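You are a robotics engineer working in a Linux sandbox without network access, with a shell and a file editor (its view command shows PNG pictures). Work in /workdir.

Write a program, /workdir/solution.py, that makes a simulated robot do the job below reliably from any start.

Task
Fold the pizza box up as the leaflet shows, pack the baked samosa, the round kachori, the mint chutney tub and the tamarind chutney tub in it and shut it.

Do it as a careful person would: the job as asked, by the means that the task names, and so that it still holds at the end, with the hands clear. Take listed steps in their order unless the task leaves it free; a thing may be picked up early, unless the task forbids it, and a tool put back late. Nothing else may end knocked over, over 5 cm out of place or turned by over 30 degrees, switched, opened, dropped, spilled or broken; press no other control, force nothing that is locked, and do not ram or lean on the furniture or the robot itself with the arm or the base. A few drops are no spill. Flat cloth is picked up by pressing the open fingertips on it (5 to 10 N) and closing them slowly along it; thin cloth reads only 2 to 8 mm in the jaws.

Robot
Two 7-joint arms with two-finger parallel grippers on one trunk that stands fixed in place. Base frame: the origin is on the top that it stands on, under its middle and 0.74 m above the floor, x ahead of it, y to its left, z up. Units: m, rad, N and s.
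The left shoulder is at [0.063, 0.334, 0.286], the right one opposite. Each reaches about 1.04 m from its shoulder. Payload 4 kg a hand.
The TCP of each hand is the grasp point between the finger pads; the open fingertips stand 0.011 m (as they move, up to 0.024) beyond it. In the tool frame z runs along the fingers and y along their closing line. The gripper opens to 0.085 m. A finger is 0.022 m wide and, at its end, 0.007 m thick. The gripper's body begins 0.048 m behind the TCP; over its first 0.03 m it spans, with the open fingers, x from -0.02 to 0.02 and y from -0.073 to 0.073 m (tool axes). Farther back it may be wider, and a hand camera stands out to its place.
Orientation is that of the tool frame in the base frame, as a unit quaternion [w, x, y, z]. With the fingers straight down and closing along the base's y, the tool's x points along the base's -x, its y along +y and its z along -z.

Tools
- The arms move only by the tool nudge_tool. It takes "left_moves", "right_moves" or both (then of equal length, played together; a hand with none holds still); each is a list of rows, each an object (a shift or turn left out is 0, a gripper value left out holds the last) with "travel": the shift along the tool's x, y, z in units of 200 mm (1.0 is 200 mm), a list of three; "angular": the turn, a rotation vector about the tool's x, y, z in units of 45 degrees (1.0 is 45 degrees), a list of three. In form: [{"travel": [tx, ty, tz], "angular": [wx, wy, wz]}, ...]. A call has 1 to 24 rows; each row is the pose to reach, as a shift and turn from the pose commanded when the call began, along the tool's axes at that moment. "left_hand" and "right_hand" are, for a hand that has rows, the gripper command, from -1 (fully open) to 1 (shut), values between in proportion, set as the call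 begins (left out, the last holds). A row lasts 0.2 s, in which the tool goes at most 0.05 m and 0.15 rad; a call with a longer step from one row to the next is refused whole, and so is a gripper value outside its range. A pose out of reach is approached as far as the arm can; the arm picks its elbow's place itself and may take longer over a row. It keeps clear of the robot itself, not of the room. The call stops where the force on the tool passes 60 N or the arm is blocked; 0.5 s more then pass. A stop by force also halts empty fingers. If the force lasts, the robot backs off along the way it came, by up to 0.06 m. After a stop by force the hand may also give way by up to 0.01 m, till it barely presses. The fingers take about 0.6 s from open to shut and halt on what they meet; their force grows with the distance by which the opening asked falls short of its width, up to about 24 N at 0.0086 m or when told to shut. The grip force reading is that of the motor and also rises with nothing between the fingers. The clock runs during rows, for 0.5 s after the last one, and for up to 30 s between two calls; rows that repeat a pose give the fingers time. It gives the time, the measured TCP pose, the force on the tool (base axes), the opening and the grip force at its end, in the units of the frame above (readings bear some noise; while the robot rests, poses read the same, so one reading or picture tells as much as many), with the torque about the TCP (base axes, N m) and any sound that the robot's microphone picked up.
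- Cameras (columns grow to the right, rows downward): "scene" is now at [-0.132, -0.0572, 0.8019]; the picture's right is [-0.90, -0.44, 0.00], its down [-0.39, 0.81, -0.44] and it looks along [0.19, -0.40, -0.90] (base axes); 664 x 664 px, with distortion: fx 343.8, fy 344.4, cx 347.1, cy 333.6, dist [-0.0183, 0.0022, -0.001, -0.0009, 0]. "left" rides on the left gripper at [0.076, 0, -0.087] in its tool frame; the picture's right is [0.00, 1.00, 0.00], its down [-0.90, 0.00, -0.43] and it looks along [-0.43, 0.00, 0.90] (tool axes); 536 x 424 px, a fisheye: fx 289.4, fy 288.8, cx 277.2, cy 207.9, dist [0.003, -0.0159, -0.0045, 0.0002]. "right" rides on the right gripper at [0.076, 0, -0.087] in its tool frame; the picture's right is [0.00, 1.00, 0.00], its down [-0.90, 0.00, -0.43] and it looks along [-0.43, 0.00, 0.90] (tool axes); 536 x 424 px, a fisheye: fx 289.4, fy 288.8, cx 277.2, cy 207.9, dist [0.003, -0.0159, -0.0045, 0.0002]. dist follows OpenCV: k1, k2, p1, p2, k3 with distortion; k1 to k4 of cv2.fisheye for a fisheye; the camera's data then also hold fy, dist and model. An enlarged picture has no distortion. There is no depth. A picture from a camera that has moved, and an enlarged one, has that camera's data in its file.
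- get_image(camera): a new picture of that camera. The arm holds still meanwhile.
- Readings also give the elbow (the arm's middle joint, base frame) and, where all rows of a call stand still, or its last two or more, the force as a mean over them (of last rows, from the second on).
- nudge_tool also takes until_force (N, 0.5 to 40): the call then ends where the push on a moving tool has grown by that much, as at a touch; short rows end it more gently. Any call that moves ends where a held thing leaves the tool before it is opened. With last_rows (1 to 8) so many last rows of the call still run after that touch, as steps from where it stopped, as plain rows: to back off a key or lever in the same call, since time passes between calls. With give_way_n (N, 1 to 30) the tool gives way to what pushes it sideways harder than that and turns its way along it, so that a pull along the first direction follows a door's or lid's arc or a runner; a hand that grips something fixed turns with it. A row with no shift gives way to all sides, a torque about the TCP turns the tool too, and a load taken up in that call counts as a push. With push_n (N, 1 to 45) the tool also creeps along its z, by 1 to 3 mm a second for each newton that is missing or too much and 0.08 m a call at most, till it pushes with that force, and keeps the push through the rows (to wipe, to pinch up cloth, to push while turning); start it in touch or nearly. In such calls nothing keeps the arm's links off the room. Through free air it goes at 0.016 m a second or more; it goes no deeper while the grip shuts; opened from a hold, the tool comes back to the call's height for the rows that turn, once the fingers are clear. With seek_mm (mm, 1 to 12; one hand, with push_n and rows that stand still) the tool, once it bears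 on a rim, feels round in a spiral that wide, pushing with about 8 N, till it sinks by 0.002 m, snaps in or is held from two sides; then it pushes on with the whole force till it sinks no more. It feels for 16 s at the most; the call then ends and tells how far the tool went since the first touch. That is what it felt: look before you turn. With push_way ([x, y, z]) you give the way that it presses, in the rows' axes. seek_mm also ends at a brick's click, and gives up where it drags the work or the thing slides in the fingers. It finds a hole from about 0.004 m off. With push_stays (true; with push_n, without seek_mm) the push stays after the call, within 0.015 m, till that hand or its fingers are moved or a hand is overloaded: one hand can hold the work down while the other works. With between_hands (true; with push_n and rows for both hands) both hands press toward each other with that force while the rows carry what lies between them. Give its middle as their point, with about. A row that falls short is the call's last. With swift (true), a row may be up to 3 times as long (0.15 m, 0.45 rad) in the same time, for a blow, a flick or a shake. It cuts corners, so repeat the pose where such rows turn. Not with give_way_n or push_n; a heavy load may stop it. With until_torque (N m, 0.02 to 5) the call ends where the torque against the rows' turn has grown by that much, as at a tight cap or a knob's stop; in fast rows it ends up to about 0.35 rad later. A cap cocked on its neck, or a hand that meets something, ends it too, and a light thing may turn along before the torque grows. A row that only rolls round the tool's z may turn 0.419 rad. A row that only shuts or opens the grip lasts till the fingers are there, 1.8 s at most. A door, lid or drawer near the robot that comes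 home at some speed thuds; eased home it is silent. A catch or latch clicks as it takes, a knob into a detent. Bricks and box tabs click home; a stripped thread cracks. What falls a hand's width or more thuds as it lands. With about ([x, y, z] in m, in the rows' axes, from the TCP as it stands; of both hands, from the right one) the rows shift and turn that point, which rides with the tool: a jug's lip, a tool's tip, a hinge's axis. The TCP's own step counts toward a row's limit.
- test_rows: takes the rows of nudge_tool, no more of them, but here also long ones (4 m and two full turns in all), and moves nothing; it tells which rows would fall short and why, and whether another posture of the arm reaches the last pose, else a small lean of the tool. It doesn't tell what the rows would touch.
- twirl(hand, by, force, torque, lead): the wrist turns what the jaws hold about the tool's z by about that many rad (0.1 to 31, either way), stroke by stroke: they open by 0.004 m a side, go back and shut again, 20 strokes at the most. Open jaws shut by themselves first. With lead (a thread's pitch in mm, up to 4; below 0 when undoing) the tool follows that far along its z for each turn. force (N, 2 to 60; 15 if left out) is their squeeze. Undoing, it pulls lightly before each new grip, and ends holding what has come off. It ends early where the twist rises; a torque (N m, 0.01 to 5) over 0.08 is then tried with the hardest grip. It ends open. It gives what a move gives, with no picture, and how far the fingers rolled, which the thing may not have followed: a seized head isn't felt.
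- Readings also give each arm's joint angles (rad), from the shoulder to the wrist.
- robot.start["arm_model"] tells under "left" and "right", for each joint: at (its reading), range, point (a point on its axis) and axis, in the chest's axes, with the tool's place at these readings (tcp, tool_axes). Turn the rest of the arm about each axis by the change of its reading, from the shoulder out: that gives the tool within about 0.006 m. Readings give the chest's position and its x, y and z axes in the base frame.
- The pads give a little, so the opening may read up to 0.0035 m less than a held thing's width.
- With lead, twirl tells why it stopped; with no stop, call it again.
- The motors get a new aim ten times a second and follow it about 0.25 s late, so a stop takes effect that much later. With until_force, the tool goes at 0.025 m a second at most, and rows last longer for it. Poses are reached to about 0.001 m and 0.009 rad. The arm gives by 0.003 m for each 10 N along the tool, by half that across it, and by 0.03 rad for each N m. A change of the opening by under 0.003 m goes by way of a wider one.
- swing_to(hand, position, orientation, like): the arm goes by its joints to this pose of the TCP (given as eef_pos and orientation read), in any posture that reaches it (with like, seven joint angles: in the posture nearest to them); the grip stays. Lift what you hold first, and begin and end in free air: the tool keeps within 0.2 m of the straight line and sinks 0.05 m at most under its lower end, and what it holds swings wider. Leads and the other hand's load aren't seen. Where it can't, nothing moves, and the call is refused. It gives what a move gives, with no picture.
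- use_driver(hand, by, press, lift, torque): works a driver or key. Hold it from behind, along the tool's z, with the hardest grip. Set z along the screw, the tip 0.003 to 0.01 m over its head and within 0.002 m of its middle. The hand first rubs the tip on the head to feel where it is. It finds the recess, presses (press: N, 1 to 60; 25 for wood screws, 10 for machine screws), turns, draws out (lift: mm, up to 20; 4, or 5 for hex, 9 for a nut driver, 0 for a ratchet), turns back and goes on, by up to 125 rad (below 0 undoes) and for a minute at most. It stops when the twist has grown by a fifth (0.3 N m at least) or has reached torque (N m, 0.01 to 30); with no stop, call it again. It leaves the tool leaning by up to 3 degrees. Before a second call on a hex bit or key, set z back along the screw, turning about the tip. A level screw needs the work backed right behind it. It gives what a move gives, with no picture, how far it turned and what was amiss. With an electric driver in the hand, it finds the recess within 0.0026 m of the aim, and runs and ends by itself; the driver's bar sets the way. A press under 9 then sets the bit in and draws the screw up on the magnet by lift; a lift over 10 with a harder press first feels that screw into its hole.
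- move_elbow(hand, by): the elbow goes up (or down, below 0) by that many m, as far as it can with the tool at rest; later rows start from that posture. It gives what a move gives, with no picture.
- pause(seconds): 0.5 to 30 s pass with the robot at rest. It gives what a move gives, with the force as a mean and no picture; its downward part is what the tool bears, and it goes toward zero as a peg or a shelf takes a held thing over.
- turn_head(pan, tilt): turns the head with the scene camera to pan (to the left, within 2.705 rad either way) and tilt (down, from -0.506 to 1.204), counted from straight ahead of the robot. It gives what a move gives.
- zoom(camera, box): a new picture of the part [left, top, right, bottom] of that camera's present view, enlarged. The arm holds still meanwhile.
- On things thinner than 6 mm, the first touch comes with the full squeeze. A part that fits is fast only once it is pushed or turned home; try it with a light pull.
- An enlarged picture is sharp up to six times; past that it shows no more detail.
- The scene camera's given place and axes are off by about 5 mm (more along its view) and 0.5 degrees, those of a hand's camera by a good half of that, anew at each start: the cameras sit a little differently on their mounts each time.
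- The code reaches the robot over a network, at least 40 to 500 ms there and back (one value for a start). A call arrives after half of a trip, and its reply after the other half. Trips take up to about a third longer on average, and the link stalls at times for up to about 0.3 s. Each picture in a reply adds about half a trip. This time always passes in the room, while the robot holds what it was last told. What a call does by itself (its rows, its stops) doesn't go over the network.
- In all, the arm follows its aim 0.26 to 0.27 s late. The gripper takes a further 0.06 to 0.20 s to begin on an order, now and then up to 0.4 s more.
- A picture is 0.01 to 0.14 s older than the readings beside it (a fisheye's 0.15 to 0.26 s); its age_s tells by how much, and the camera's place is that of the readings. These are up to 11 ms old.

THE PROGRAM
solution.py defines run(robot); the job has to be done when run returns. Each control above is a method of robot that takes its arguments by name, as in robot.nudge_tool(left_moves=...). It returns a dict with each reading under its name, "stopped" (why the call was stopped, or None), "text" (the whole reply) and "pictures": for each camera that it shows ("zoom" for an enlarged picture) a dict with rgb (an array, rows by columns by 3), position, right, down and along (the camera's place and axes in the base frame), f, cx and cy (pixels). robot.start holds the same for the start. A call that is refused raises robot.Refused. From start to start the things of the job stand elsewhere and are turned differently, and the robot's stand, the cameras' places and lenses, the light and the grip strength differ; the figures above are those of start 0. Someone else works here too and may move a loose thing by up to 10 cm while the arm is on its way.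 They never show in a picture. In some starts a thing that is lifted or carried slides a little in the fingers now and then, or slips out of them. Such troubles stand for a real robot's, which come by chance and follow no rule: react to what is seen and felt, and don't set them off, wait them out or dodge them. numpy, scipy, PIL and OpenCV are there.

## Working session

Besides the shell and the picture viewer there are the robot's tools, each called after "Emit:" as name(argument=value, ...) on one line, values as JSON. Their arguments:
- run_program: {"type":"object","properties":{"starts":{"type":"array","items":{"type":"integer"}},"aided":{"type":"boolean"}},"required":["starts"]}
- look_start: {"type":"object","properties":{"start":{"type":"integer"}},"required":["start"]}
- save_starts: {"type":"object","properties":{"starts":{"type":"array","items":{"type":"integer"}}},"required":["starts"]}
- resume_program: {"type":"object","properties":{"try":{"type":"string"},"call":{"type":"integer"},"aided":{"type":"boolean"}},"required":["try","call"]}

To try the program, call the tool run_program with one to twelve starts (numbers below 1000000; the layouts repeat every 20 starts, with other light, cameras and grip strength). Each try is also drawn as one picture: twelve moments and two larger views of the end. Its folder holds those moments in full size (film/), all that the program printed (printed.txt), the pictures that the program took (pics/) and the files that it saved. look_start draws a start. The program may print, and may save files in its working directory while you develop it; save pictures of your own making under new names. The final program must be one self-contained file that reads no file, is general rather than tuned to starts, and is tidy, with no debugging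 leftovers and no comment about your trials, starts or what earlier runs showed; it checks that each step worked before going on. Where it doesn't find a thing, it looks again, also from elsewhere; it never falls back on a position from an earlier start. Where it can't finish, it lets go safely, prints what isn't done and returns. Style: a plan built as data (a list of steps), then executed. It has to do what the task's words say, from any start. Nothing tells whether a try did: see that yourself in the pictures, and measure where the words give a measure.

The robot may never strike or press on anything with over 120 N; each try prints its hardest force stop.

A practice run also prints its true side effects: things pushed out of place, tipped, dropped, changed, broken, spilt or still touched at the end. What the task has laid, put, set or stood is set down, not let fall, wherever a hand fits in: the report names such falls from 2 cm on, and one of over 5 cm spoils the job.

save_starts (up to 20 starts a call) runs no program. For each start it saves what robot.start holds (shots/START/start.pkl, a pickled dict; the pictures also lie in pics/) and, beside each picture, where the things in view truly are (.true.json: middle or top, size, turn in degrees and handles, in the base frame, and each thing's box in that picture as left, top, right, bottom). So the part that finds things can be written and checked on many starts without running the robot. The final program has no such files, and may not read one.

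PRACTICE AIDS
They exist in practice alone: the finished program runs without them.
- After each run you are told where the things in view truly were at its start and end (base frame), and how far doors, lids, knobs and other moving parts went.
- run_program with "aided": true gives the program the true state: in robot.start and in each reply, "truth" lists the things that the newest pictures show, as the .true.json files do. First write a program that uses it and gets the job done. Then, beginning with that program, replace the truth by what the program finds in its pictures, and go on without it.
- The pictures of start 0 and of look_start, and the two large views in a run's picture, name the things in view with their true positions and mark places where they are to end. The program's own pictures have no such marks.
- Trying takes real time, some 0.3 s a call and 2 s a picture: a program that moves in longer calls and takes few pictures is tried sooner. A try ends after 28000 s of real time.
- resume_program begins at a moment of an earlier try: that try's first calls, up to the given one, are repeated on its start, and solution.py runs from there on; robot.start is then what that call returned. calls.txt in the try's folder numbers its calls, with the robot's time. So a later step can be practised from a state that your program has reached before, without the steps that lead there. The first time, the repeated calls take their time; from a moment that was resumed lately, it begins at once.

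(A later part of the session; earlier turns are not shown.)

```bash
cd /workdir; cat dev/src/20_box.py dev/src/30_photo.py
```

```text
# ---------------------------------------------------------------- the box
# The box's frame lies on the counter under the floor's middle, with y towards the lid. A panel's
# frame lies in the middle of its crease, with x out to its free edge and z out of its inner face.

CARD = 0.003
Panel = namedtuple("Panel", "parent crease outline")


def mirrored(*corners):
    return np.array(list(corners) + [(x, -y) for x, y in reversed(corners)])


def make_panels():
    ear = np.array([(0, -0.023), (0.058, -0.023), (0.058, 0.012), (0.042, 0.023), (0, 0.023)])
    wing = np.array([(0, -0.084), (0.0424, -0.068), (0.0424, 0.037), (0.036, 0.053), (0.026, 0.067), (0, 0.085)])
    panels = {
        "floor": Panel(None, shift(z=CARD / 2), mirrored((-0.0915, 0.0965), (0.0915, 0.0965))),
        "front wall": Panel("floor", shift(y=-0.0965) @ rz(-90), mirrored((0, 0.0915), (0.051, 0.0915))),
        "wall top": Panel("front wall", shift(0.051), mirrored((0, 0.088), (0.0067, 0.088))),
        "inner wall": Panel("wall top", shift(0.0067), mirrored((0, 0.088), (0.0485, 0.0855))),
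        "back wall": Panel("floor", shift(y=0.0965) @ rz(90), mirrored((0, 0.0915), (0.0512, 0.0915))),
        "lid": Panel("back wall", shift(0.0512), mirrored((0, 0.087), (0.1826, 0.087))),
        "flap": Panel("lid", shift(0.1826), mirrored((0, 0.0826), (0.043, 0.0706))),
    }
    for name, s in (("right", 1), ("left", -1)):
        side = name + " side"
        panels[side] = Panel("floor", shift(s * 0.0915) @ rz(90 - s * 90), mirrored((0, 0.0935), (0.050, 0.0935)))
        for end, e in (("front", -s), ("back", s)):
            panels[f"{name} {end} ear"] = Panel(side, shift(0.025, e * 0.0935) @ rz(e * 90), ear * (1, -e))
        panels[name + " wing"] = Panel("lid", shift(0.0913, -s * 0.087) @ rz(-s * 90), wing * (1, -s))
    return panels


PANELS = make_panels()
FRONT_STRIP = ("front wall", "wall top", "inner wall")
LID_STRIP = ("back wall", "lid", "flap", "left wing", "right wing")


def length_of(name):
    return PANELS[name].outline[:, 0].max()


def spread_over(outline, spacing):
    (x0, y0), (x1, y1) = outline.min(0), outline.max(0)
    return np.array([(x, y, 0) for x in np.linspace(x0, x1, int((x1 - x0) / spacing) + 2)
                     for y in np.linspace(y0, y1, int((y1 - y0) / spacing) + 2)])


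BULK = [spread_over(panel.outline, 0.04) for panel in PANELS.values()]


class Box:
    """Where the box lies and how far each panel is folded."""

    def __init__(self, pose, angles=()):
        self.pose, self.angles = pose, {**dict.fromkeys(PANELS, 0.0), **dict(angles)}

    def folded(self, angles):
        return Box(self.pose, {**self.angles, **angles})

    def moved(self, motion):
        return Box(motion @ self.pose, self.angles)

    def panels(self):
        poses = {None: self.pose}
        for name, panel in PANELS.items():
            poses[name] = poses[panel.parent] @ panel.crease @ ry(-self.angles[name])
        return {name: poses[name] for name in PANELS}

    def crease(self, name):
        """The panel's frame as it would be if it were not folded."""
        return self.panels()[name] @ ry(self.angles[name])

    def points(self):
        return np.concatenate([place(pose, bulk) for pose, bulk in zip(self.panels().values(), BULK)])

    def shape(self):
        """The box's points in its own frame."""
        return place(inv(self.pose), self.points())

    def distance(self, points, skip=()):
        nearest = np.full(points.shape[:-1], np.inf)
        for name, pose in self.panels().items():
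            if name not in skip:
                local, outline = place(inv(pose), points), PANELS[name].outline
                beyond = local[..., :2] - np.clip(local[..., :2], outline.min(0), outline.max(0))
                nearest = np.minimum(nearest, np.sqrt((beyond ** 2).sum(-1) + local[..., 2] ** 2) - CARD / 2)
        return nearest


# ---------------------------------------------------------------- pictures

def circle(count):
    angles = np.linspace(0, 360, count, endpoint=False)
    return np.c_[cos(angles), sin(angles)]


def nudged(values):
    """The pose that six small numbers stand for: a shift and a rotation vector."""
    return frame(turn_of(values[3:]), values[:3])


def paint(mask, polygons):
    for corners in polygons:
        cv2.fillPoly(mask, [np.round(np.clip(corners, -2000, 2000) * 8).astype(np.int32)], 1, shift=3)
    return mask


class Photo:
    """A picture with its geometry. Its colours are told by how they differ from the counter's grey."""

    def __init__(self, picture, camera, robot, fix):
        self.camera, self.fix, self.rgb = camera, fix, picture["rgb"].astype(np.float32) + 4
        self.mount = frame(np.array([picture[axis] for axis in ("right", "down", "along")]).T, picture["position"])
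        self.focal, self.centre = np.array([picture["f"], picture["fy"]]), np.array([picture["cx"], picture["cy"]])
        self.bend, self.fisheye = picture["dist"], picture["model"] == "fisheye"
        self.open = ~self.cover(robot + (0, 0, 0, 0.005))

    def project(self, points, fix=None):
        seen, k = place(inv(self.mount @ nudged(self.fix if fix is None else fix)), points), self.bend
        if self.fisheye:
            angle = np.arctan2(norm(seen[..., :2], axis=-1), seen[..., 2])
            scale = angle * np.polyval(np.r_[k[::-1], 1], np.minimum(angle, 1.3) ** 2)
            return self.centre + self.focal * unit(seen[..., :2]) * scale[..., None]
        flat = seen[..., :2] / np.maximum(seen[..., 2:], 1e-3)
        square = np.minimum((flat ** 2).sum(-1, keepdims=True), 3)
        slant = np.array([k[3], k[2]])
        scale = np.polyval([k[4], k[1], k[0], 1], square) + 2 * np.clip(flat @ slant, -0.01, 0.01)[..., None]
        return self.centre + self.focal * (flat * scale + slant * square)

    def cover(self, balls):
        """The pixels that these balls cover."""
        rays = balls[:, :3] - self.mount[:3, 3]
        ratio = balls[:, 3] / norm(rays, axis=1)
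        ahead = (ratio < 0.8) & (unit(rays) @ self.mount[:3, 2] > 0.2)
        rays, spread = unit(rays[ahead]), np.tan(np.arcsin(ratio[ahead]))
        across = unit(np.cross(rays, self.mount[:3, 1]))
        rims = rays[:, None] + spread[:, None, None] * circle(14) @ np.stack([across, np.cross(rays, across)], 1)
        return paint(np.zeros(self.rgb.shape[:2], np.uint8), self.project(self.mount[:3, 3] + rims)) > 0

    def sample(self, layer, pixels):
        """The layer's values at these pixels; 0 outside the picture."""
        spots = np.clip(pixels, -9, 9999).astype(np.float32).reshape(-1, 2)
        rows = np.resize(spots, (len(spots) // 1024 + 1, 1024, 2))
        values = cv2.remap(np.float32(layer), rows, None, cv2.INTER_LINEAR)
        return values.reshape((-1,) + layer.shape[2:])[:len(spots)].reshape(pixels.shape[:-1] + layer.shape[2:])

    def at(self, points, *layers):
        pixels = self.project(points)
        return [self.sample(getattr(self, layer), pixels) for layer in layers]

    def develop(self, grey):
        """Work out the colour layers, given the counter's colour in this camera."""
        self.chroma = (self.rgb / grey) @ np.float32([1, 0, -1])
        red, green, blue = np.log(cv2.GaussianBlur(self.rgb, (0, 0), 0.8) / np.float32(grey)).transpose(2, 0, 1)
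        self.warmth, self.green, self.light = red - blue, green - (red + blue) / 2, (red + green + blue) / 3
        self.open &= self.light > -1.5
        neutral = self.open & (np.abs(self.green) < 0.07) & (self.warmth > -0.07)
        self.counter = neutral & (self.warmth < 0.045) & (np.abs(self.light + 0.15) < 0.5)
        self.dull = neutral & (self.warmth < 0.22) & (self.light < 0.25)
        self.plain = self.open & (self.warmth < 0.22)
        self.card = self.open & ~self.plain & (self.warmth < 1.0) & (np.abs(self.green - 0.15 * self.warmth) < 0.08)
        self.pastry = self.open & (self.warmth > 0.66) & (np.abs(self.green - 0.2 * self.warmth) < 0.11)
        self.evidence = self.card.astype(np.int8) - self.plain
        return self


# ---------------------------------------------------------------- fitting the box to pictures

def rim_of(outline, spacing):
    """Points round an outline (x, y, 0), and the direction of the outline at each."""
    points, tangents = [], []
    for start, end in zip(outline, np.roll(outline, -1, 0)):
        count = int(np.ceil(norm(end - start) / spacing))
        points += [np.r_[start + (end - start) * i / count, 0] for i in range(count)]
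        tangents += [np.r_[unit(end - start), 0]] * count
    return np.array(points), np.array(tangents)


DOUBT = 60                       # pixels by which an unlikely outcome has to fit better to be believed
BORDERS = [rim_of(panel.outline, 0.03)[0] for panel in PANELS.values()]
RIMS = [rim_of(panel.outline, 0.006) for panel in PANELS.values()]
RIM_PANEL = np.concatenate([[i] * len(points) for i, (points, _) in enumerate(RIMS)])
RIM_POINT, RIM_TANGENT = map(np.concatenate, zip(*RIMS))


def on_panels(box, panels, points):
    poses = np.array(list(box.panels().values()))[panels]
    return np.einsum("nij,...nj->...ni", poses[:, :3, :3], points) + poses[:, :3, 3]


def silhouette(photo, box, faces=(0,)):
    corners = [place(pose, border + (0, 0, z)) for pose, border in zip(box.panels().values(), BORDERS) for z in faces]
    polygons = np.split(photo.project(np.concatenate(corners)), np.cumsum([len(c) for c in corners])[:-1])
    return paint(np.zeros(photo.rgb.shape[:2], np.uint8), polygons)


def overlap(photos, box):
    """Pixels of card less pixels of background that the box would cover."""
    return sum(int((silhouette(photo, box) * photo.evidence).sum()) for photo in photos)


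def find_edges(photo, box, reach):
    """Match the box's outline with edges within reach pixels of it.

    Returns the matched points (panel, place on it), their pixels and normals, and how many were sought.
    """
    sides = RIM_POINT + RIM_TANGENT * 0.002 + np.array([[(0, 0, -CARD / 2)], [(0, 0, CARD / 2)]])
    faces = photo.project(on_panels(box, RIM_PANEL, sides))
    along = unit(photo.project(on_panels(box, RIM_PANEL, sides[0] + RIM_TANGENT * 0.001)) - faces[0])
    normals = np.r_[along[:, ::-1] * (1, -1), along[:, ::-1] * (-1, 1)]
    index = np.tile(np.arange(len(along)), 2)
    face = np.argmax((faces[:, index] * normals).sum(-1), axis=0)
    pixels, covered = faces[face, index], silhouette(photo, box, (-CARD / 2, CARD / 2))
    outer = np.flatnonzero((photo.sample(covered, pixels + normals * np.array([[[2.0]], [[5.0]]])).max(0) < 0.3)
                           & (photo.sample(photo.open, pixels + normals * np.array([[[-3.0]], [[4.0]]])).min(0) > 0.9))
    steps = np.arange(-reach - 1, reach + 1.1, 0.5)
    lines = pixels[outer, None] + normals[outer, None] * steps[:, None]
    out = normals[outer, None]
    drop = photo.sample(photo.chroma, lines - out) - photo.sample(photo.chroma, lines + out)
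    valid = (photo.sample(photo.card, lines - 2 * out) > 0.5) & (photo.sample(photo.plain, lines + 3 * out) > 0.5)
    best = np.argmax(np.where(valid, drop, 0)[:, 2:-2], axis=1) + 2
    rows = np.arange(len(outer))
    near = np.maximum(drop[rows[:, None], best[:, None] + np.arange(-2, 3)], 1e-6) ** 2
    offset = steps[best] + near @ np.arange(-1, 1.1, 0.5) / near.sum(1)
    good = valid[rows, best] & (drop[rows, best] > 0.04)
    hits = outer[good]
    return (RIM_PANEL[index[hits]], sides[face[hits], index[hits]],
            pixels[hits] + normals[hits] * offset[good, None], normals[hits], len(outer))


def refine(photos, box, loose, calibrate=False):
    """Fit the box's place and the loose creases (name: doubt in degrees) to its outline in the photos.

    With calibrate, the cameras' mounts are fitted as well.
    """
    fixes = {photo.camera: photo.fix for photo in photos} if calibrate else {}
    doubts = np.r_[0.05, 0.05, 20, list(loose.values()), ([0.003] * 3 + [0.005] * 3) * len(fixes)]

    def unpack(values):
        values = values * doubts
        angles = {name: box.angles[name] + change for name, change in zip(loose, values[3:])}
        mounts = dict(zip(fixes, values[3 + len(loose):].reshape(-1, 6)))
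        return Box(box.pose @ shift(*values[:2]) @ rz(values[2]), {**box.angles, **angles}), mounts

    def misfit(values, matches):
        trial, mounts = unpack(values)
        misses = [((photo.project(on_panels(trial, panels, points), mounts.get(photo.camera)) - pixels) * normals).sum(1)
                  for photo, (panels, points, pixels, normals, _) in zip(photos, matches)]
        return np.concatenate(misses)

    values = np.zeros(len(doubts))
    for reach, slack in ((10, 3), (6, 1.5), (3, 0.7)):
        matches = [find_edges(photo, unpack(values)[0], reach) for photo in photos]
        for _ in range(3):
            misses = misfit(values, matches)
            slopes = np.array([misfit(values + step, matches) - misses for step in 1e-3 * np.eye(len(values))]) / 1e-3
            weighted = slopes / (1 + (misses / slack) ** 2)
            values = values - np.linalg.solve(weighted @ slopes.T + np.eye(len(values)), weighted @ misses + values)
        for camera, mount in unpack(values)[1].items():
            fixes[camera][:] = mount
    return unpack(values)[0]


def agreement(photos, box, reach=3):
    """The share of the box's outline that the photos show where it should be."""
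    matches = [find_edges(photo, box, reach) for photo in photos]
    return sum(len(match[0]) for match in matches) / max(sum(match[-1] for match in matches), 1)


def slide_to_fit(photos, box, stride, creases=()):
    """Shift, turn and fold the box, in ever smaller strides, to where it covers the most card."""
    best = overlap(photos, box)
    while stride > 0.003:
        trials = []
        for s in (stride, -stride):
            swivel = shift(y=0.08) @ rz(300 * s) @ shift(y=-0.08)
            trials += [Box(box.pose @ move, box.angles) for move in (shift(x=s), shift(y=s), swivel)]
            trials += [box.folded({name: max(0, box.angles[name] + 500 * s)}) for name in creases]
        scores = [overlap(photos, trial) for trial in trials]
        if max(scores) > best:
            best, box = max(scores), trials[np.argmax(scores)]
        else:
            stride /= 2
    return box


def fit_box(photos, box, outcomes=({},)):
    """The box as the photos show it, starting from each of the outcomes (the first is the likeliest)."""
    def swinging(state):
        return ["back wall", "lid"] if 3 < state.angles["back wall"] + state.angles["lid"] < 170 else []

    states = [box.folded(outcome) for outcome in outcomes]
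    likeliest = max(states, key=lambda state: overlap(photos, state))
    stride = 0.012 if agreement(photos, likeliest, 6) > 0.6 else 0.048
    placed = slide_to_fit(photos, likeliest, stride, swinging(likeliest))
    fits = []
    for outcome in outcomes:
        state = placed.folded(outcome)
        state = slide_to_fit(photos, state, 0.012, swinging(state))
        loose = {name: 6 if name in outcome or name in LID_STRIP else 3
                 for name, angle in state.angles.items() if angle not in (0, 90)}
        fits.append(refine(photos, state, loose))
    return max(fits, key=lambda fit: overlap(photos, fit) + DOUBT * (fit is fits[0]))


def has_moved(photo, box, hidden):
    """Whether the photo shows background where the box should be, apart from what the hidden balls cover."""
    inside = ndimage.binary_erosion(silhouette(photo, box), iterations=14, border_value=1) & photo.open & ~photo.cover(hidden)
    return (inside & photo.plain).sum() > 300 + 0.01 * inside.sum()
```

```bash
cd /workdir; cat dev/src/40_scene.py dev/src/50_plan.py
```

```text
# ---------------------------------------------------------------- the snacks

Snack = namedtuple("Snack", "radius height")
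SNACKS = {"baked samosa": Snack(0.034, 0.026), "round kachori": Snack(0.028, 0.027),
          "mint chutney tub": Snack(0.024, 0.032), "tamarind chutney tub": Snack(0.024, 0.032)}
Sighting = namedtuple("Sighting", "name quality pose")
FINE = 0.0015


def level_grid(middle, half, step, z):
    offsets = np.arange(-half, half + step / 2, step)
    return np.stack(np.meshgrid(middle[0] + offsets, middle[1] + offsets, [z], indexing="ij"), -1)[:, :, 0]


def ring_mean(layer, inner, outer):
    radius = norm(level_grid((0, 0), FINE * np.ceil(outer / FINE), FINE, 0), axis=-1)
    ring = (radius >= inner) & (radius <= outer)
    return cv2.filter2D(layer, -1, np.float32(ring / ring.sum()))


def spot_tubs(photo, middle, half):
    """A tub shows a white rim round a green or a dark red top."""
    grid = level_grid(middle, half, FINE, SNACKS["mint chutney tub"].height)
    light, warmth, green, seen = photo.at(grid, "light", "warmth", "green", "open")
    white = np.clip(light, -0.3, 1) - np.abs(warmth) - np.abs(green)
    score = ring_mean(white, 0.020, 0.023) - np.maximum(ring_mean(white, 0.027, 0.031), ring_mean(white, 0.006, 0.016))
    score *= ring_mean(seen, 0, 0.024) > 0.8
    greenness = ring_mean(green, 0.006, 0.016)
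    for i, j in np.argwhere((score == ndimage.maximum_filter(score, 21)) & (score > 0.15)):
        name = "mint chutney tub" if greenness[i, j] > 0.12 else "tamarind chutney tub"
        yield Sighting(name, min(score[i, j] / 0.5, 1), shift(*grid[i, j, :2]))


def spot_pastries(photo, middle, half):
    """A pastry is an orange patch of the right size, round or three-cornered; a corner lies along its x."""
    grid = level_grid(middle, half, FINE, 0.012)
    pastry, warmth, green, seen = photo.at(grid, "pastry", "warmth", "green", "open")
    labels, count = ndimage.label(ndimage.binary_fill_holes(ndimage.binary_opening(pastry > 0.5, iterations=3)))
    cut = ndimage.binary_dilation(seen < 0.5, iterations=2, border_value=1)
    for label in np.flatnonzero(np.abs(np.bincount(labels.ravel()) * FINE ** 2 - 0.0021) < 0.0009):
        patch = labels == label
        centre = grid[patch].mean(0)
        spokes = (grid[patch] - centre) @ (1, 1j, 0)
        oval, corners = [(spokes ** n).sum() / (np.abs(spokes) ** n).sum() for n in (2, 3)]
        hue = np.median(green[patch] / warmth[patch].clip(0.1))
        if cut[patch].any() or abs(oval) > 0.3 or hue > 0.3 or np.abs(spokes).max() > 0.043:
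            continue
        name = "baked samosa" if abs(corners) > 0.17 else "round kachori"
        yield Sighting(name, 1 - abs(oval), shift(*centre[:2]) @ rz(np.degrees(np.angle(corners)) / 3))


def spot_snacks(photos, middle=None, half=0.33):
    """The pose of each snack that the photos agree on, taken from the photo that shows it best."""
    sightings = []
    for photo in photos:
        eye = photo.mount[:3, 3]
        window = eye + photo.mount[:3, 2] * eye[2] * 0.7 if middle is None else middle
        for sighting in itertools.chain(spot_tubs(photo, window, half), spot_pastries(photo, window, half)):
            steepness = unit(eye - sighting.pose[:3, 3])[2]
            sightings.append(sighting._replace(quality=sighting.quality * steepness ** 2))

    def support(one):
        return one.quality + sum(other.quality for other in sightings
                                 if other.name == one.name and norm(other.pose[:2, 3] - one.pose[:2, 3]) < 0.015)

    return {sighting.name: sighting.pose for sighting in sorted(sightings, key=support)}


# ---------------------------------------------------------------- the room

CELL, TALLEST = 0.01, 0.28        # the map's grain, and the height above which nothing stands on the counter
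GROUND = level_grid((0.2, -0.05), 1.15, CELL, 0)[45:-45]


def grey_of(photos, points):
    """The counter's colour: the coolest one that is common at these points."""
    colours = np.concatenate([rgb[seen > 0.99] for rgb, seen in (photo.at(points, "rgb", "open") for photo in photos)])
    warmth = np.log(colours[:, 0] / colours[:, 2])
    return np.median(colours[np.abs(warmth - np.percentile(warmth, 22)) < 0.03], axis=0)


class Scene:
    """What is known of the counter and of the things on it."""

    def __init__(self):
        self.box, self.snacks = Box(shift(z=-1)), {}
        self.bare = np.zeros(GROUND.shape[:2], bool)
        self.heights = np.zeros(GROUND.shape[:2])
        self.field = np.ones(GROUND.shape[:2] + (2,))
        self.to_wall, self.wall, self.edge = np.zeros(3), 1.0, -1.0

    def find_counter(self, photos):
        """The counter is a grey strip with the wall along one side and the floor beyond the other."""
        views = np.array([photo.at(GROUND, "counter", "plain", "light", "open") for photo in photos])
        self.bare = ndimage.binary_opening(views[:, 0].max(0) > 0.9, iterations=2)
        near = norm(GROUND, axis=-1) < 0.97
        border = near & ndimage.binary_dilation(ndimage.binary_opening((views[:, 1].max(0) > 0.9) & ~self.bare, iterations=2), iterations=2)
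        slopes = np.stack(np.gradient(ndimage.gaussian_filter(np.float32(self.bare), 1)), -1)[border]
        strips = []
        for across in np.c_[circle(720)[:360], np.zeros(360)]:
            rise = np.bincount(np.int32((GROUND[border] @ across + 1) / CELL), (slopes @ across[:2]) ** 3, 200)
            rise = ndimage.gaussian_filter1d(rise, 1)
            gains = np.tril(np.triu(rise[:, None] - rise, 60), 80)
            low, high = np.unravel_index(np.argmax(gains), gains.shape)
            strips.append((gains.max(), across, (low + 0.5) * CELL - 1, (high + 0.5) * CELL - 1))
        _, across, low, high = max(strips, key=lambda strip: strip[0])
        light = np.where(views[:, 3] > 0.99, views[:, 2], np.nan)
        beyond = [np.nanmedian(light[:, near & (np.abs(GROUND @ across - at) < 0.1)]) for at in (low - 0.15, high + 0.15)]
        self.to_wall, self.wall, self.edge = (across, high, low) if beyond[1] > beyond[0] else (-across, -low, -high)
        self.bare &= (GROUND @ self.to_wall > self.edge) & (GROUND @ self.to_wall < self.wall)

    def find_blank(self, photos):
        """The flat box is the largest patch of card. Tells whether it was found."""
        card = np.max([photo.at(GROUND, "card")[0] for photo in photos], axis=0) > 0.5
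        labels, _ = ndimage.label(ndimage.binary_opening(card & ~self.bare, iterations=6))
        if not labels.any():
            return False
        points = GROUND[labels == np.argmax(np.bincount(labels.ravel())[1:]) + 1]
        axis = np.linalg.svd(points - points.mean(0), full_matrices=False)[2][0]
        middle = shift(*points.mean(0)) @ rz(np.degrees(np.arctan2(axis[1], axis[0])))
        trials = [slide_to_fit(photos, Box(middle @ rz(turn) @ shift(y=-0.08)), 0.03) for turn in (90, -90)]
        box = refine(photos, max(trials, key=lambda trial: overlap(photos, trial)), {}, calibrate=True)
        if agreement(photos, box) > 0.7:
            self.box = box
        return self.box is box

    def is_packed(self, name):
        return self.box.angles["inner wall"] > 75 and np.abs((inv(self.box.pose) @ self.snacks[name])[:2, 3]).max() < 0.075

    def snack_balls(self):
        return np.array([np.r_[pose[:2, 3], 0.016, 0.042] for pose in self.snacks.values()])

    def move_box(self, box):
        """Note the box's new place. What is packed goes with it."""
        self.snacks.update({name: box.pose @ inv(self.box.pose) @ pose for name, pose in self.snacks.items() if self.is_packed(name)})
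        self.box = box

    def move_snacks(self, sightings, lost=None):
        """Take over the sightings that are near the known places and not of another snack. Returns those."""
        def near(pose, name, distance):
            return norm(pose[:2, 3] - self.snacks[name][:2, 3]) < distance

        believed = {name: pose for name, pose in sightings.items() if (name == lost or near(pose, name, 0.13))
                    and not any(near(pose, other, 0.03) for other in SNACKS if other not in sightings)}
        self.snacks.update(believed)
        return believed

    def carve(self, photos):
        """Map what else stands on the counter: space is empty where a camera sees through it."""
        levels = np.arange(0, TALLEST + CELL, CELL)
        voxels = GROUND[:, :, None] + levels[:, None] * (0, 0, 1)
        empty, seen = voxels @ self.to_wall < self.edge + 2 * CELL, False
        for photo in photos:
            blank = ndimage.binary_dilation(silhouette(photo, self.box), iterations=4)
            counter = photo.counter | (blank & (photo.card | photo.dull)) | (photo.cover(self.snack_balls()) & photo.open)
            eye, pixels = photo.mount[:3, 3], photo.project(voxels)
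            on_ground = eye + (voxels - eye) * eye[2] / (eye[2] - voxels[..., 2:])
            floor = on_ground @ self.to_wall < self.edge + 2 * CELL
            for clear, where in ((counter, True), (counter | photo.dull, floor)):
                empty |= where & (photo.sample(ndimage.binary_opening(clear, iterations=2), pixels) > 0.5)
            seen = seen | (photo.sample(photo.open, pixels) > 0.99)
        heights = CELL * np.cumprod(seen & ~empty, axis=2).sum(2)
        self.fill(ndimage.grey_closing(ndimage.grey_opening(heights, 2), 3))

    def fill(self, heights):
        self.heights = heights = heights * (norm(GROUND, axis=-1) > 0.085)
        self.field = ndimage.distance_transform_edt(np.arange(0, 0.45, CELL) >= heights[..., None], CELL) - CELL

    def inland(self, points):
        """How far points lie inside the counter's edge."""
        return points @ self.to_wall - self.edge

    def clutter(self, points):
        """How far points are from the wall and from the mapped things."""
        cells = np.moveaxis((points - GROUND[0, 0]) / CELL, -1, 0)
        return np.minimum(ndimage.map_coordinates(self.field, cells, order=1, mode="nearest"),
                          self.wall - points @ self.to_wall)

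    def distance(self, points, skip=()):
        """How far points are from everything but the box, the counter and the snacks to skip."""
        nearest = self.clutter(points)
        for name, pose in self.snacks.items():
            if name not in skip:
                aside = norm(points[..., :2] - pose[:2, 3], axis=-1) - SNACKS[name].radius
                over = points[..., 2] - SNACKS[name].height - pose[2, 3]
                nearest = np.minimum(nearest, np.hypot(aside.clip(0), over.clip(0)) + np.maximum(aside, over).clip(None, 0))
        return nearest


# ---------------------------------------------------------------- choosing hands and routes

Choice = namedtuple("Choice", "score hand style poses balls")
Stance = namedtuple("Stance", "pose joints balls")
Move = namedtuple("Move", "hand rows width")
APART = 0.02                     # the least gap between the two arms
SNUG = 0.005                     # the least gap between an arm and anything else
ROOMY = 0.03                     # a gap beyond which more room is of no use


class Ways:
    """The ways for a hand to do something: path(*style) for all combinations of styles (value: cost)."""

    def __init__(self, path, styles, width=0.0):
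        self.styles, self.width = list(itertools.product(*styles)), width
        self.costs = np.array([sum(options[value] for options, value in zip(styles, style)) for style in self.styles])
        self.poses = np.array([path(*style) for style in self.styles])
        knuckles = hand_at(self.poses, width)[..., 4:, 2] - hand_balls(width)[4:, 3]
        self.room = knuckles.min((1, 2)) + 0.012

    def avoiding(self, boxes, touched=(), slack=0.0, first_ball=0):
        """Keep the hand off all panels of these boxes but the touched ones."""
        centres, radii = hand_at(self.poses, self.width)[..., first_ball:, :], hand_balls(self.width)[first_ball:, 3]
        for box in boxes:
            self.room = np.minimum(self.room, (box.distance(centres, touched) - radii).min((1, 2)) + slack)
        return self


def crossings(start, goal, height, bow):
    """Rows up to a height, across in a bow away from the robot, and down, with the wrist turning either way."""
    top = [raised(pose, max(0, height - pose[2, 3])) for pose in (start, goal)]
    for turns in (0, -np.sign(wrap(lean_and_yaw(goal)[1] - lean_and_yaw(start)[1]))):
        across = line(*top, 0.036 if bow else 0.046, turns)
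        arch = bow * np.sin(np.linspace(0, np.pi, len(across) + 1))[1:]
        yield ((line(start, top[0]) if top[0][2, 3] > start[2, 3] else [])
               + [shift(out) @ pose for out, pose in zip(arch, across)]
               + (line(top[1], goal) if top[1][2, 3] > goal[2, 3] else []))


class Planner:
    """Finds which hand does what, and collision-free routes there."""

    def __init__(self, rig, scene):
        self.rig, self.scene = rig, scene

    def room(self, hand, balls, skip=()):
        """Least gap of each posture (..., b, 4) from the robot's body, the clutter and the snacks."""
        gap = (self.scene.distance(balls[..., :3], skip) - balls[..., 3]).min(-1)
        for fixed, near in ((np.r_[TRUNK, self.rig.arms[OTHER[hand]].stub], 2), (self.rig.arms[hand].stub, 10)):
            moving = balls[..., :-near, :]
            gap = np.minimum(gap, gaps(moving.reshape(-1, *moving.shape[-2:]), fixed[None]).reshape(gap.shape))
        return gap

    def rank(self, hand, ways, origin=np.eye(4), skip=(), keep=12, allowed=None):
        """The best of the ways, laid out from an origin, that this hand can reach with room to spare."""
        arm, poses = self.rig.arms[hand], origin @ ways.poses
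        elbows, spare = arm.elbow_up(poses)
        spare = spare.min(1)
        fit = np.flatnonzero((spare > 0.005) & (ways.room > SNUG) & (allowed(poses) if allowed else True))
        if not len(fit):
            return []
        balls = arm.balls(poses[fit], elbows[fit], ways.width)
        room = np.minimum(self.room(hand, balls, skip).min(1), ways.room[fit])
        scores = np.minimum(room, ROOMY) + np.minimum(spare[fit], ROOMY) / 2 - ways.costs[fit]
        return [Choice(scores[i], hand, ways.styles[fit[i]], poses[fit[i]], balls[i])
                for i in np.argsort(-scores) if room[i] > SNUG][:keep]

    def pairs(self, fold, origin, skip=()):
        """(score, worker's choice, holder's choice) for all that go together, the best first."""
        def off_the_brink(poses):
            low = tips(poses)[..., 2] < 0.008
            return ~(low & (np.abs(self.scene.inland(tips(poses)) + 0.017) < 0.018)).any(1)

        def supported(poses):
            return self.scene.inland(tips(poses[:, -1])) > fold.footing

        found = []
        for hand in HANDS:
            workers = self.rank(hand, fold.work, origin, skip, 12, off_the_brink)
            holders = workers and self.rank(OTHER[hand], fold.holds, origin, skip, 120, supported)
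            if holders:
                bodies = np.array([choice.balls[-1] for choice in holders])
                for worker in workers:
                    apart = gaps(worker.balls[fold.together], bodies).min(0) - APART
                    scores = np.minimum(apart, ROOMY) + [choice.score for choice in holders]
                    found += [(worker.score + scores[i], worker, holders[i])
                              for i in np.argsort(-np.where(apart > 0, scores, -1))[:2] if apart[i] > 0]
        return sorted(found, key=lambda pair: -pair[0])

    def stances(self):
        return {hand: Stance(self.rig.aim[hand], self.rig.joints(hand), self.rig.balls(hand)) for hand in HANDS}

    def route(self, stances, hand, poses, width, load=0.0):
        """A move of one hand to poses[0], with the elbow lifted there, after which the other poses can follow, and the stances then.

        load is how far something held hangs below the TCP. Without such a move the result is None.
        """
        start, goal, side = stances[hand].pose, poses[0], 1 if hand == "left" else -1
        arches = ((0, 0), (0.16, 0), (0.16, 0.12), (0.23, 0), (0.23, 0.12), (0.30, 0), (0.30, 0.12), (0.38, 0))
        direct = [rows for height, bow in arches for rows in crossings(start, goal, height, bow)]
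        found = self.best_route(stances, hand, direct, poses, width, load)
        if not found:
            steps = (-0.1 * start[:3, 2], (0, 0.12 * side, 0.04), (0.1, 0.05 * side, 0.04))
            found = self.best_route(stances, hand, [
                line(start, shift(*step) @ start) + rows for step in steps for height in (0.16, 0.32)
                for rows in crossings(shift(*step) @ start, goal, height, 0)], poses, width, load)
        return found

    def best_route(self, stances, hand, routes, poses, width, load):
        arm, goal, tail = self.rig.arms[hand], poses[0], through(poses[0], poses[1:], 0.1)
        count = max(map(len, routes))
        lifting, count = range(count, count + 6), count + 6
        paths = np.array([rows + [goal] * (count - len(rows)) + tail for rows in routes])
        joints, elbows, misses = arm.follow(stances[hand].joints, paths, lifting)
        balls = arm.balls(paths, elbows, width)
        moving = balls[:, :count]
        cargo = paths[:, :count, :3, 3] - (0, 0, load / 2)
        gap = np.minimum(self.room(hand, moving), (self.scene.box.distance(moving[..., :3]) - moving[..., 3]).min(-1))
        gap = np.minimum(gap, np.minimum(self.scene.box.distance(cargo), self.scene.distance(cargo)) - 1.2 * load)
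        apart = gaps(balls.reshape(-1, *balls.shape[2:]), stances[OTHER[hand]].balls[None]).reshape(len(routes), -1)
        apart -= APART + np.minimum(apart[:, :1] - APART - 0.012, 0) * (np.arange(apart.shape[1]) < 3)
        tight_ends = [least - 0.012 + 0.15 * norm(paths[:, :count, :3, 3] - end[:3, 3], axis=-1)
                      for least, end in ((gap[:, :1], stances[hand].pose), (gap[:, -1:].clip(0), goal))]
        gap = np.minimum(gap - np.minimum(*tight_ends).clip(None, 0), apart[:, :count] + 0.004).clip(None, ROOMY)
        slack = (arm.limits[:, 1] - np.abs(joints))[..., [0, 2, 4, 6]].min(2)
        good = ((misses.max(1) < 0.004) & (gap.min(1) > 0.008) & (apart.min(1) > -0.004)
                & (slack[:, count - 1:].min(1) > 0.15) & (np.abs(np.diff(joints, axis=1)).max((1, 2)) < 0.5))
        if not good.any():
            return None
        merit = (np.sort(gap, axis=1)[:, :4].mean(1) + 0.02 * np.minimum(slack.min(1), 0.5)
                 - [0.0004 * len(rows) for rows in routes])
        best = np.argmax(np.where(good, merit, -np.inf))
        after = Stance(poses[-1], joints[best, -1], balls[best, -1])
        return Move(hand, routes[best], None if load else width), {**stances, hand: after}

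    def parkings(self, stances, hand):
        """Moves to places high up on the hand's own side, with the stances after them."""
        side = 1 if hand == "left" else -1
        for x, y in ((0.42, 0.30), (0.38, 0.55), (0.25, 0.72), (0.50, 0.12)):
            for yaw in (0, 90 * side, -90 * side):
                found = self.route(stances, hand, [shift(x, side * y, 0.34) @ rz(yaw) @ DOWN], 0.0)
                if found:
                    yield found
                    break

    def approaches(self, stances, hand, poses, width, load=0.0):
        """Lists of moves that bring a hand to poses[0], the other making way if it has to, and the stances after."""
        for aside, before in itertools.chain([(None, stances)], self.parkings(stances, OTHER[hand])):
            found = self.route(before, hand, poses, width, load)
            if found:
                yield [aside] * bool(aside) + [found[0]], found[1]
```

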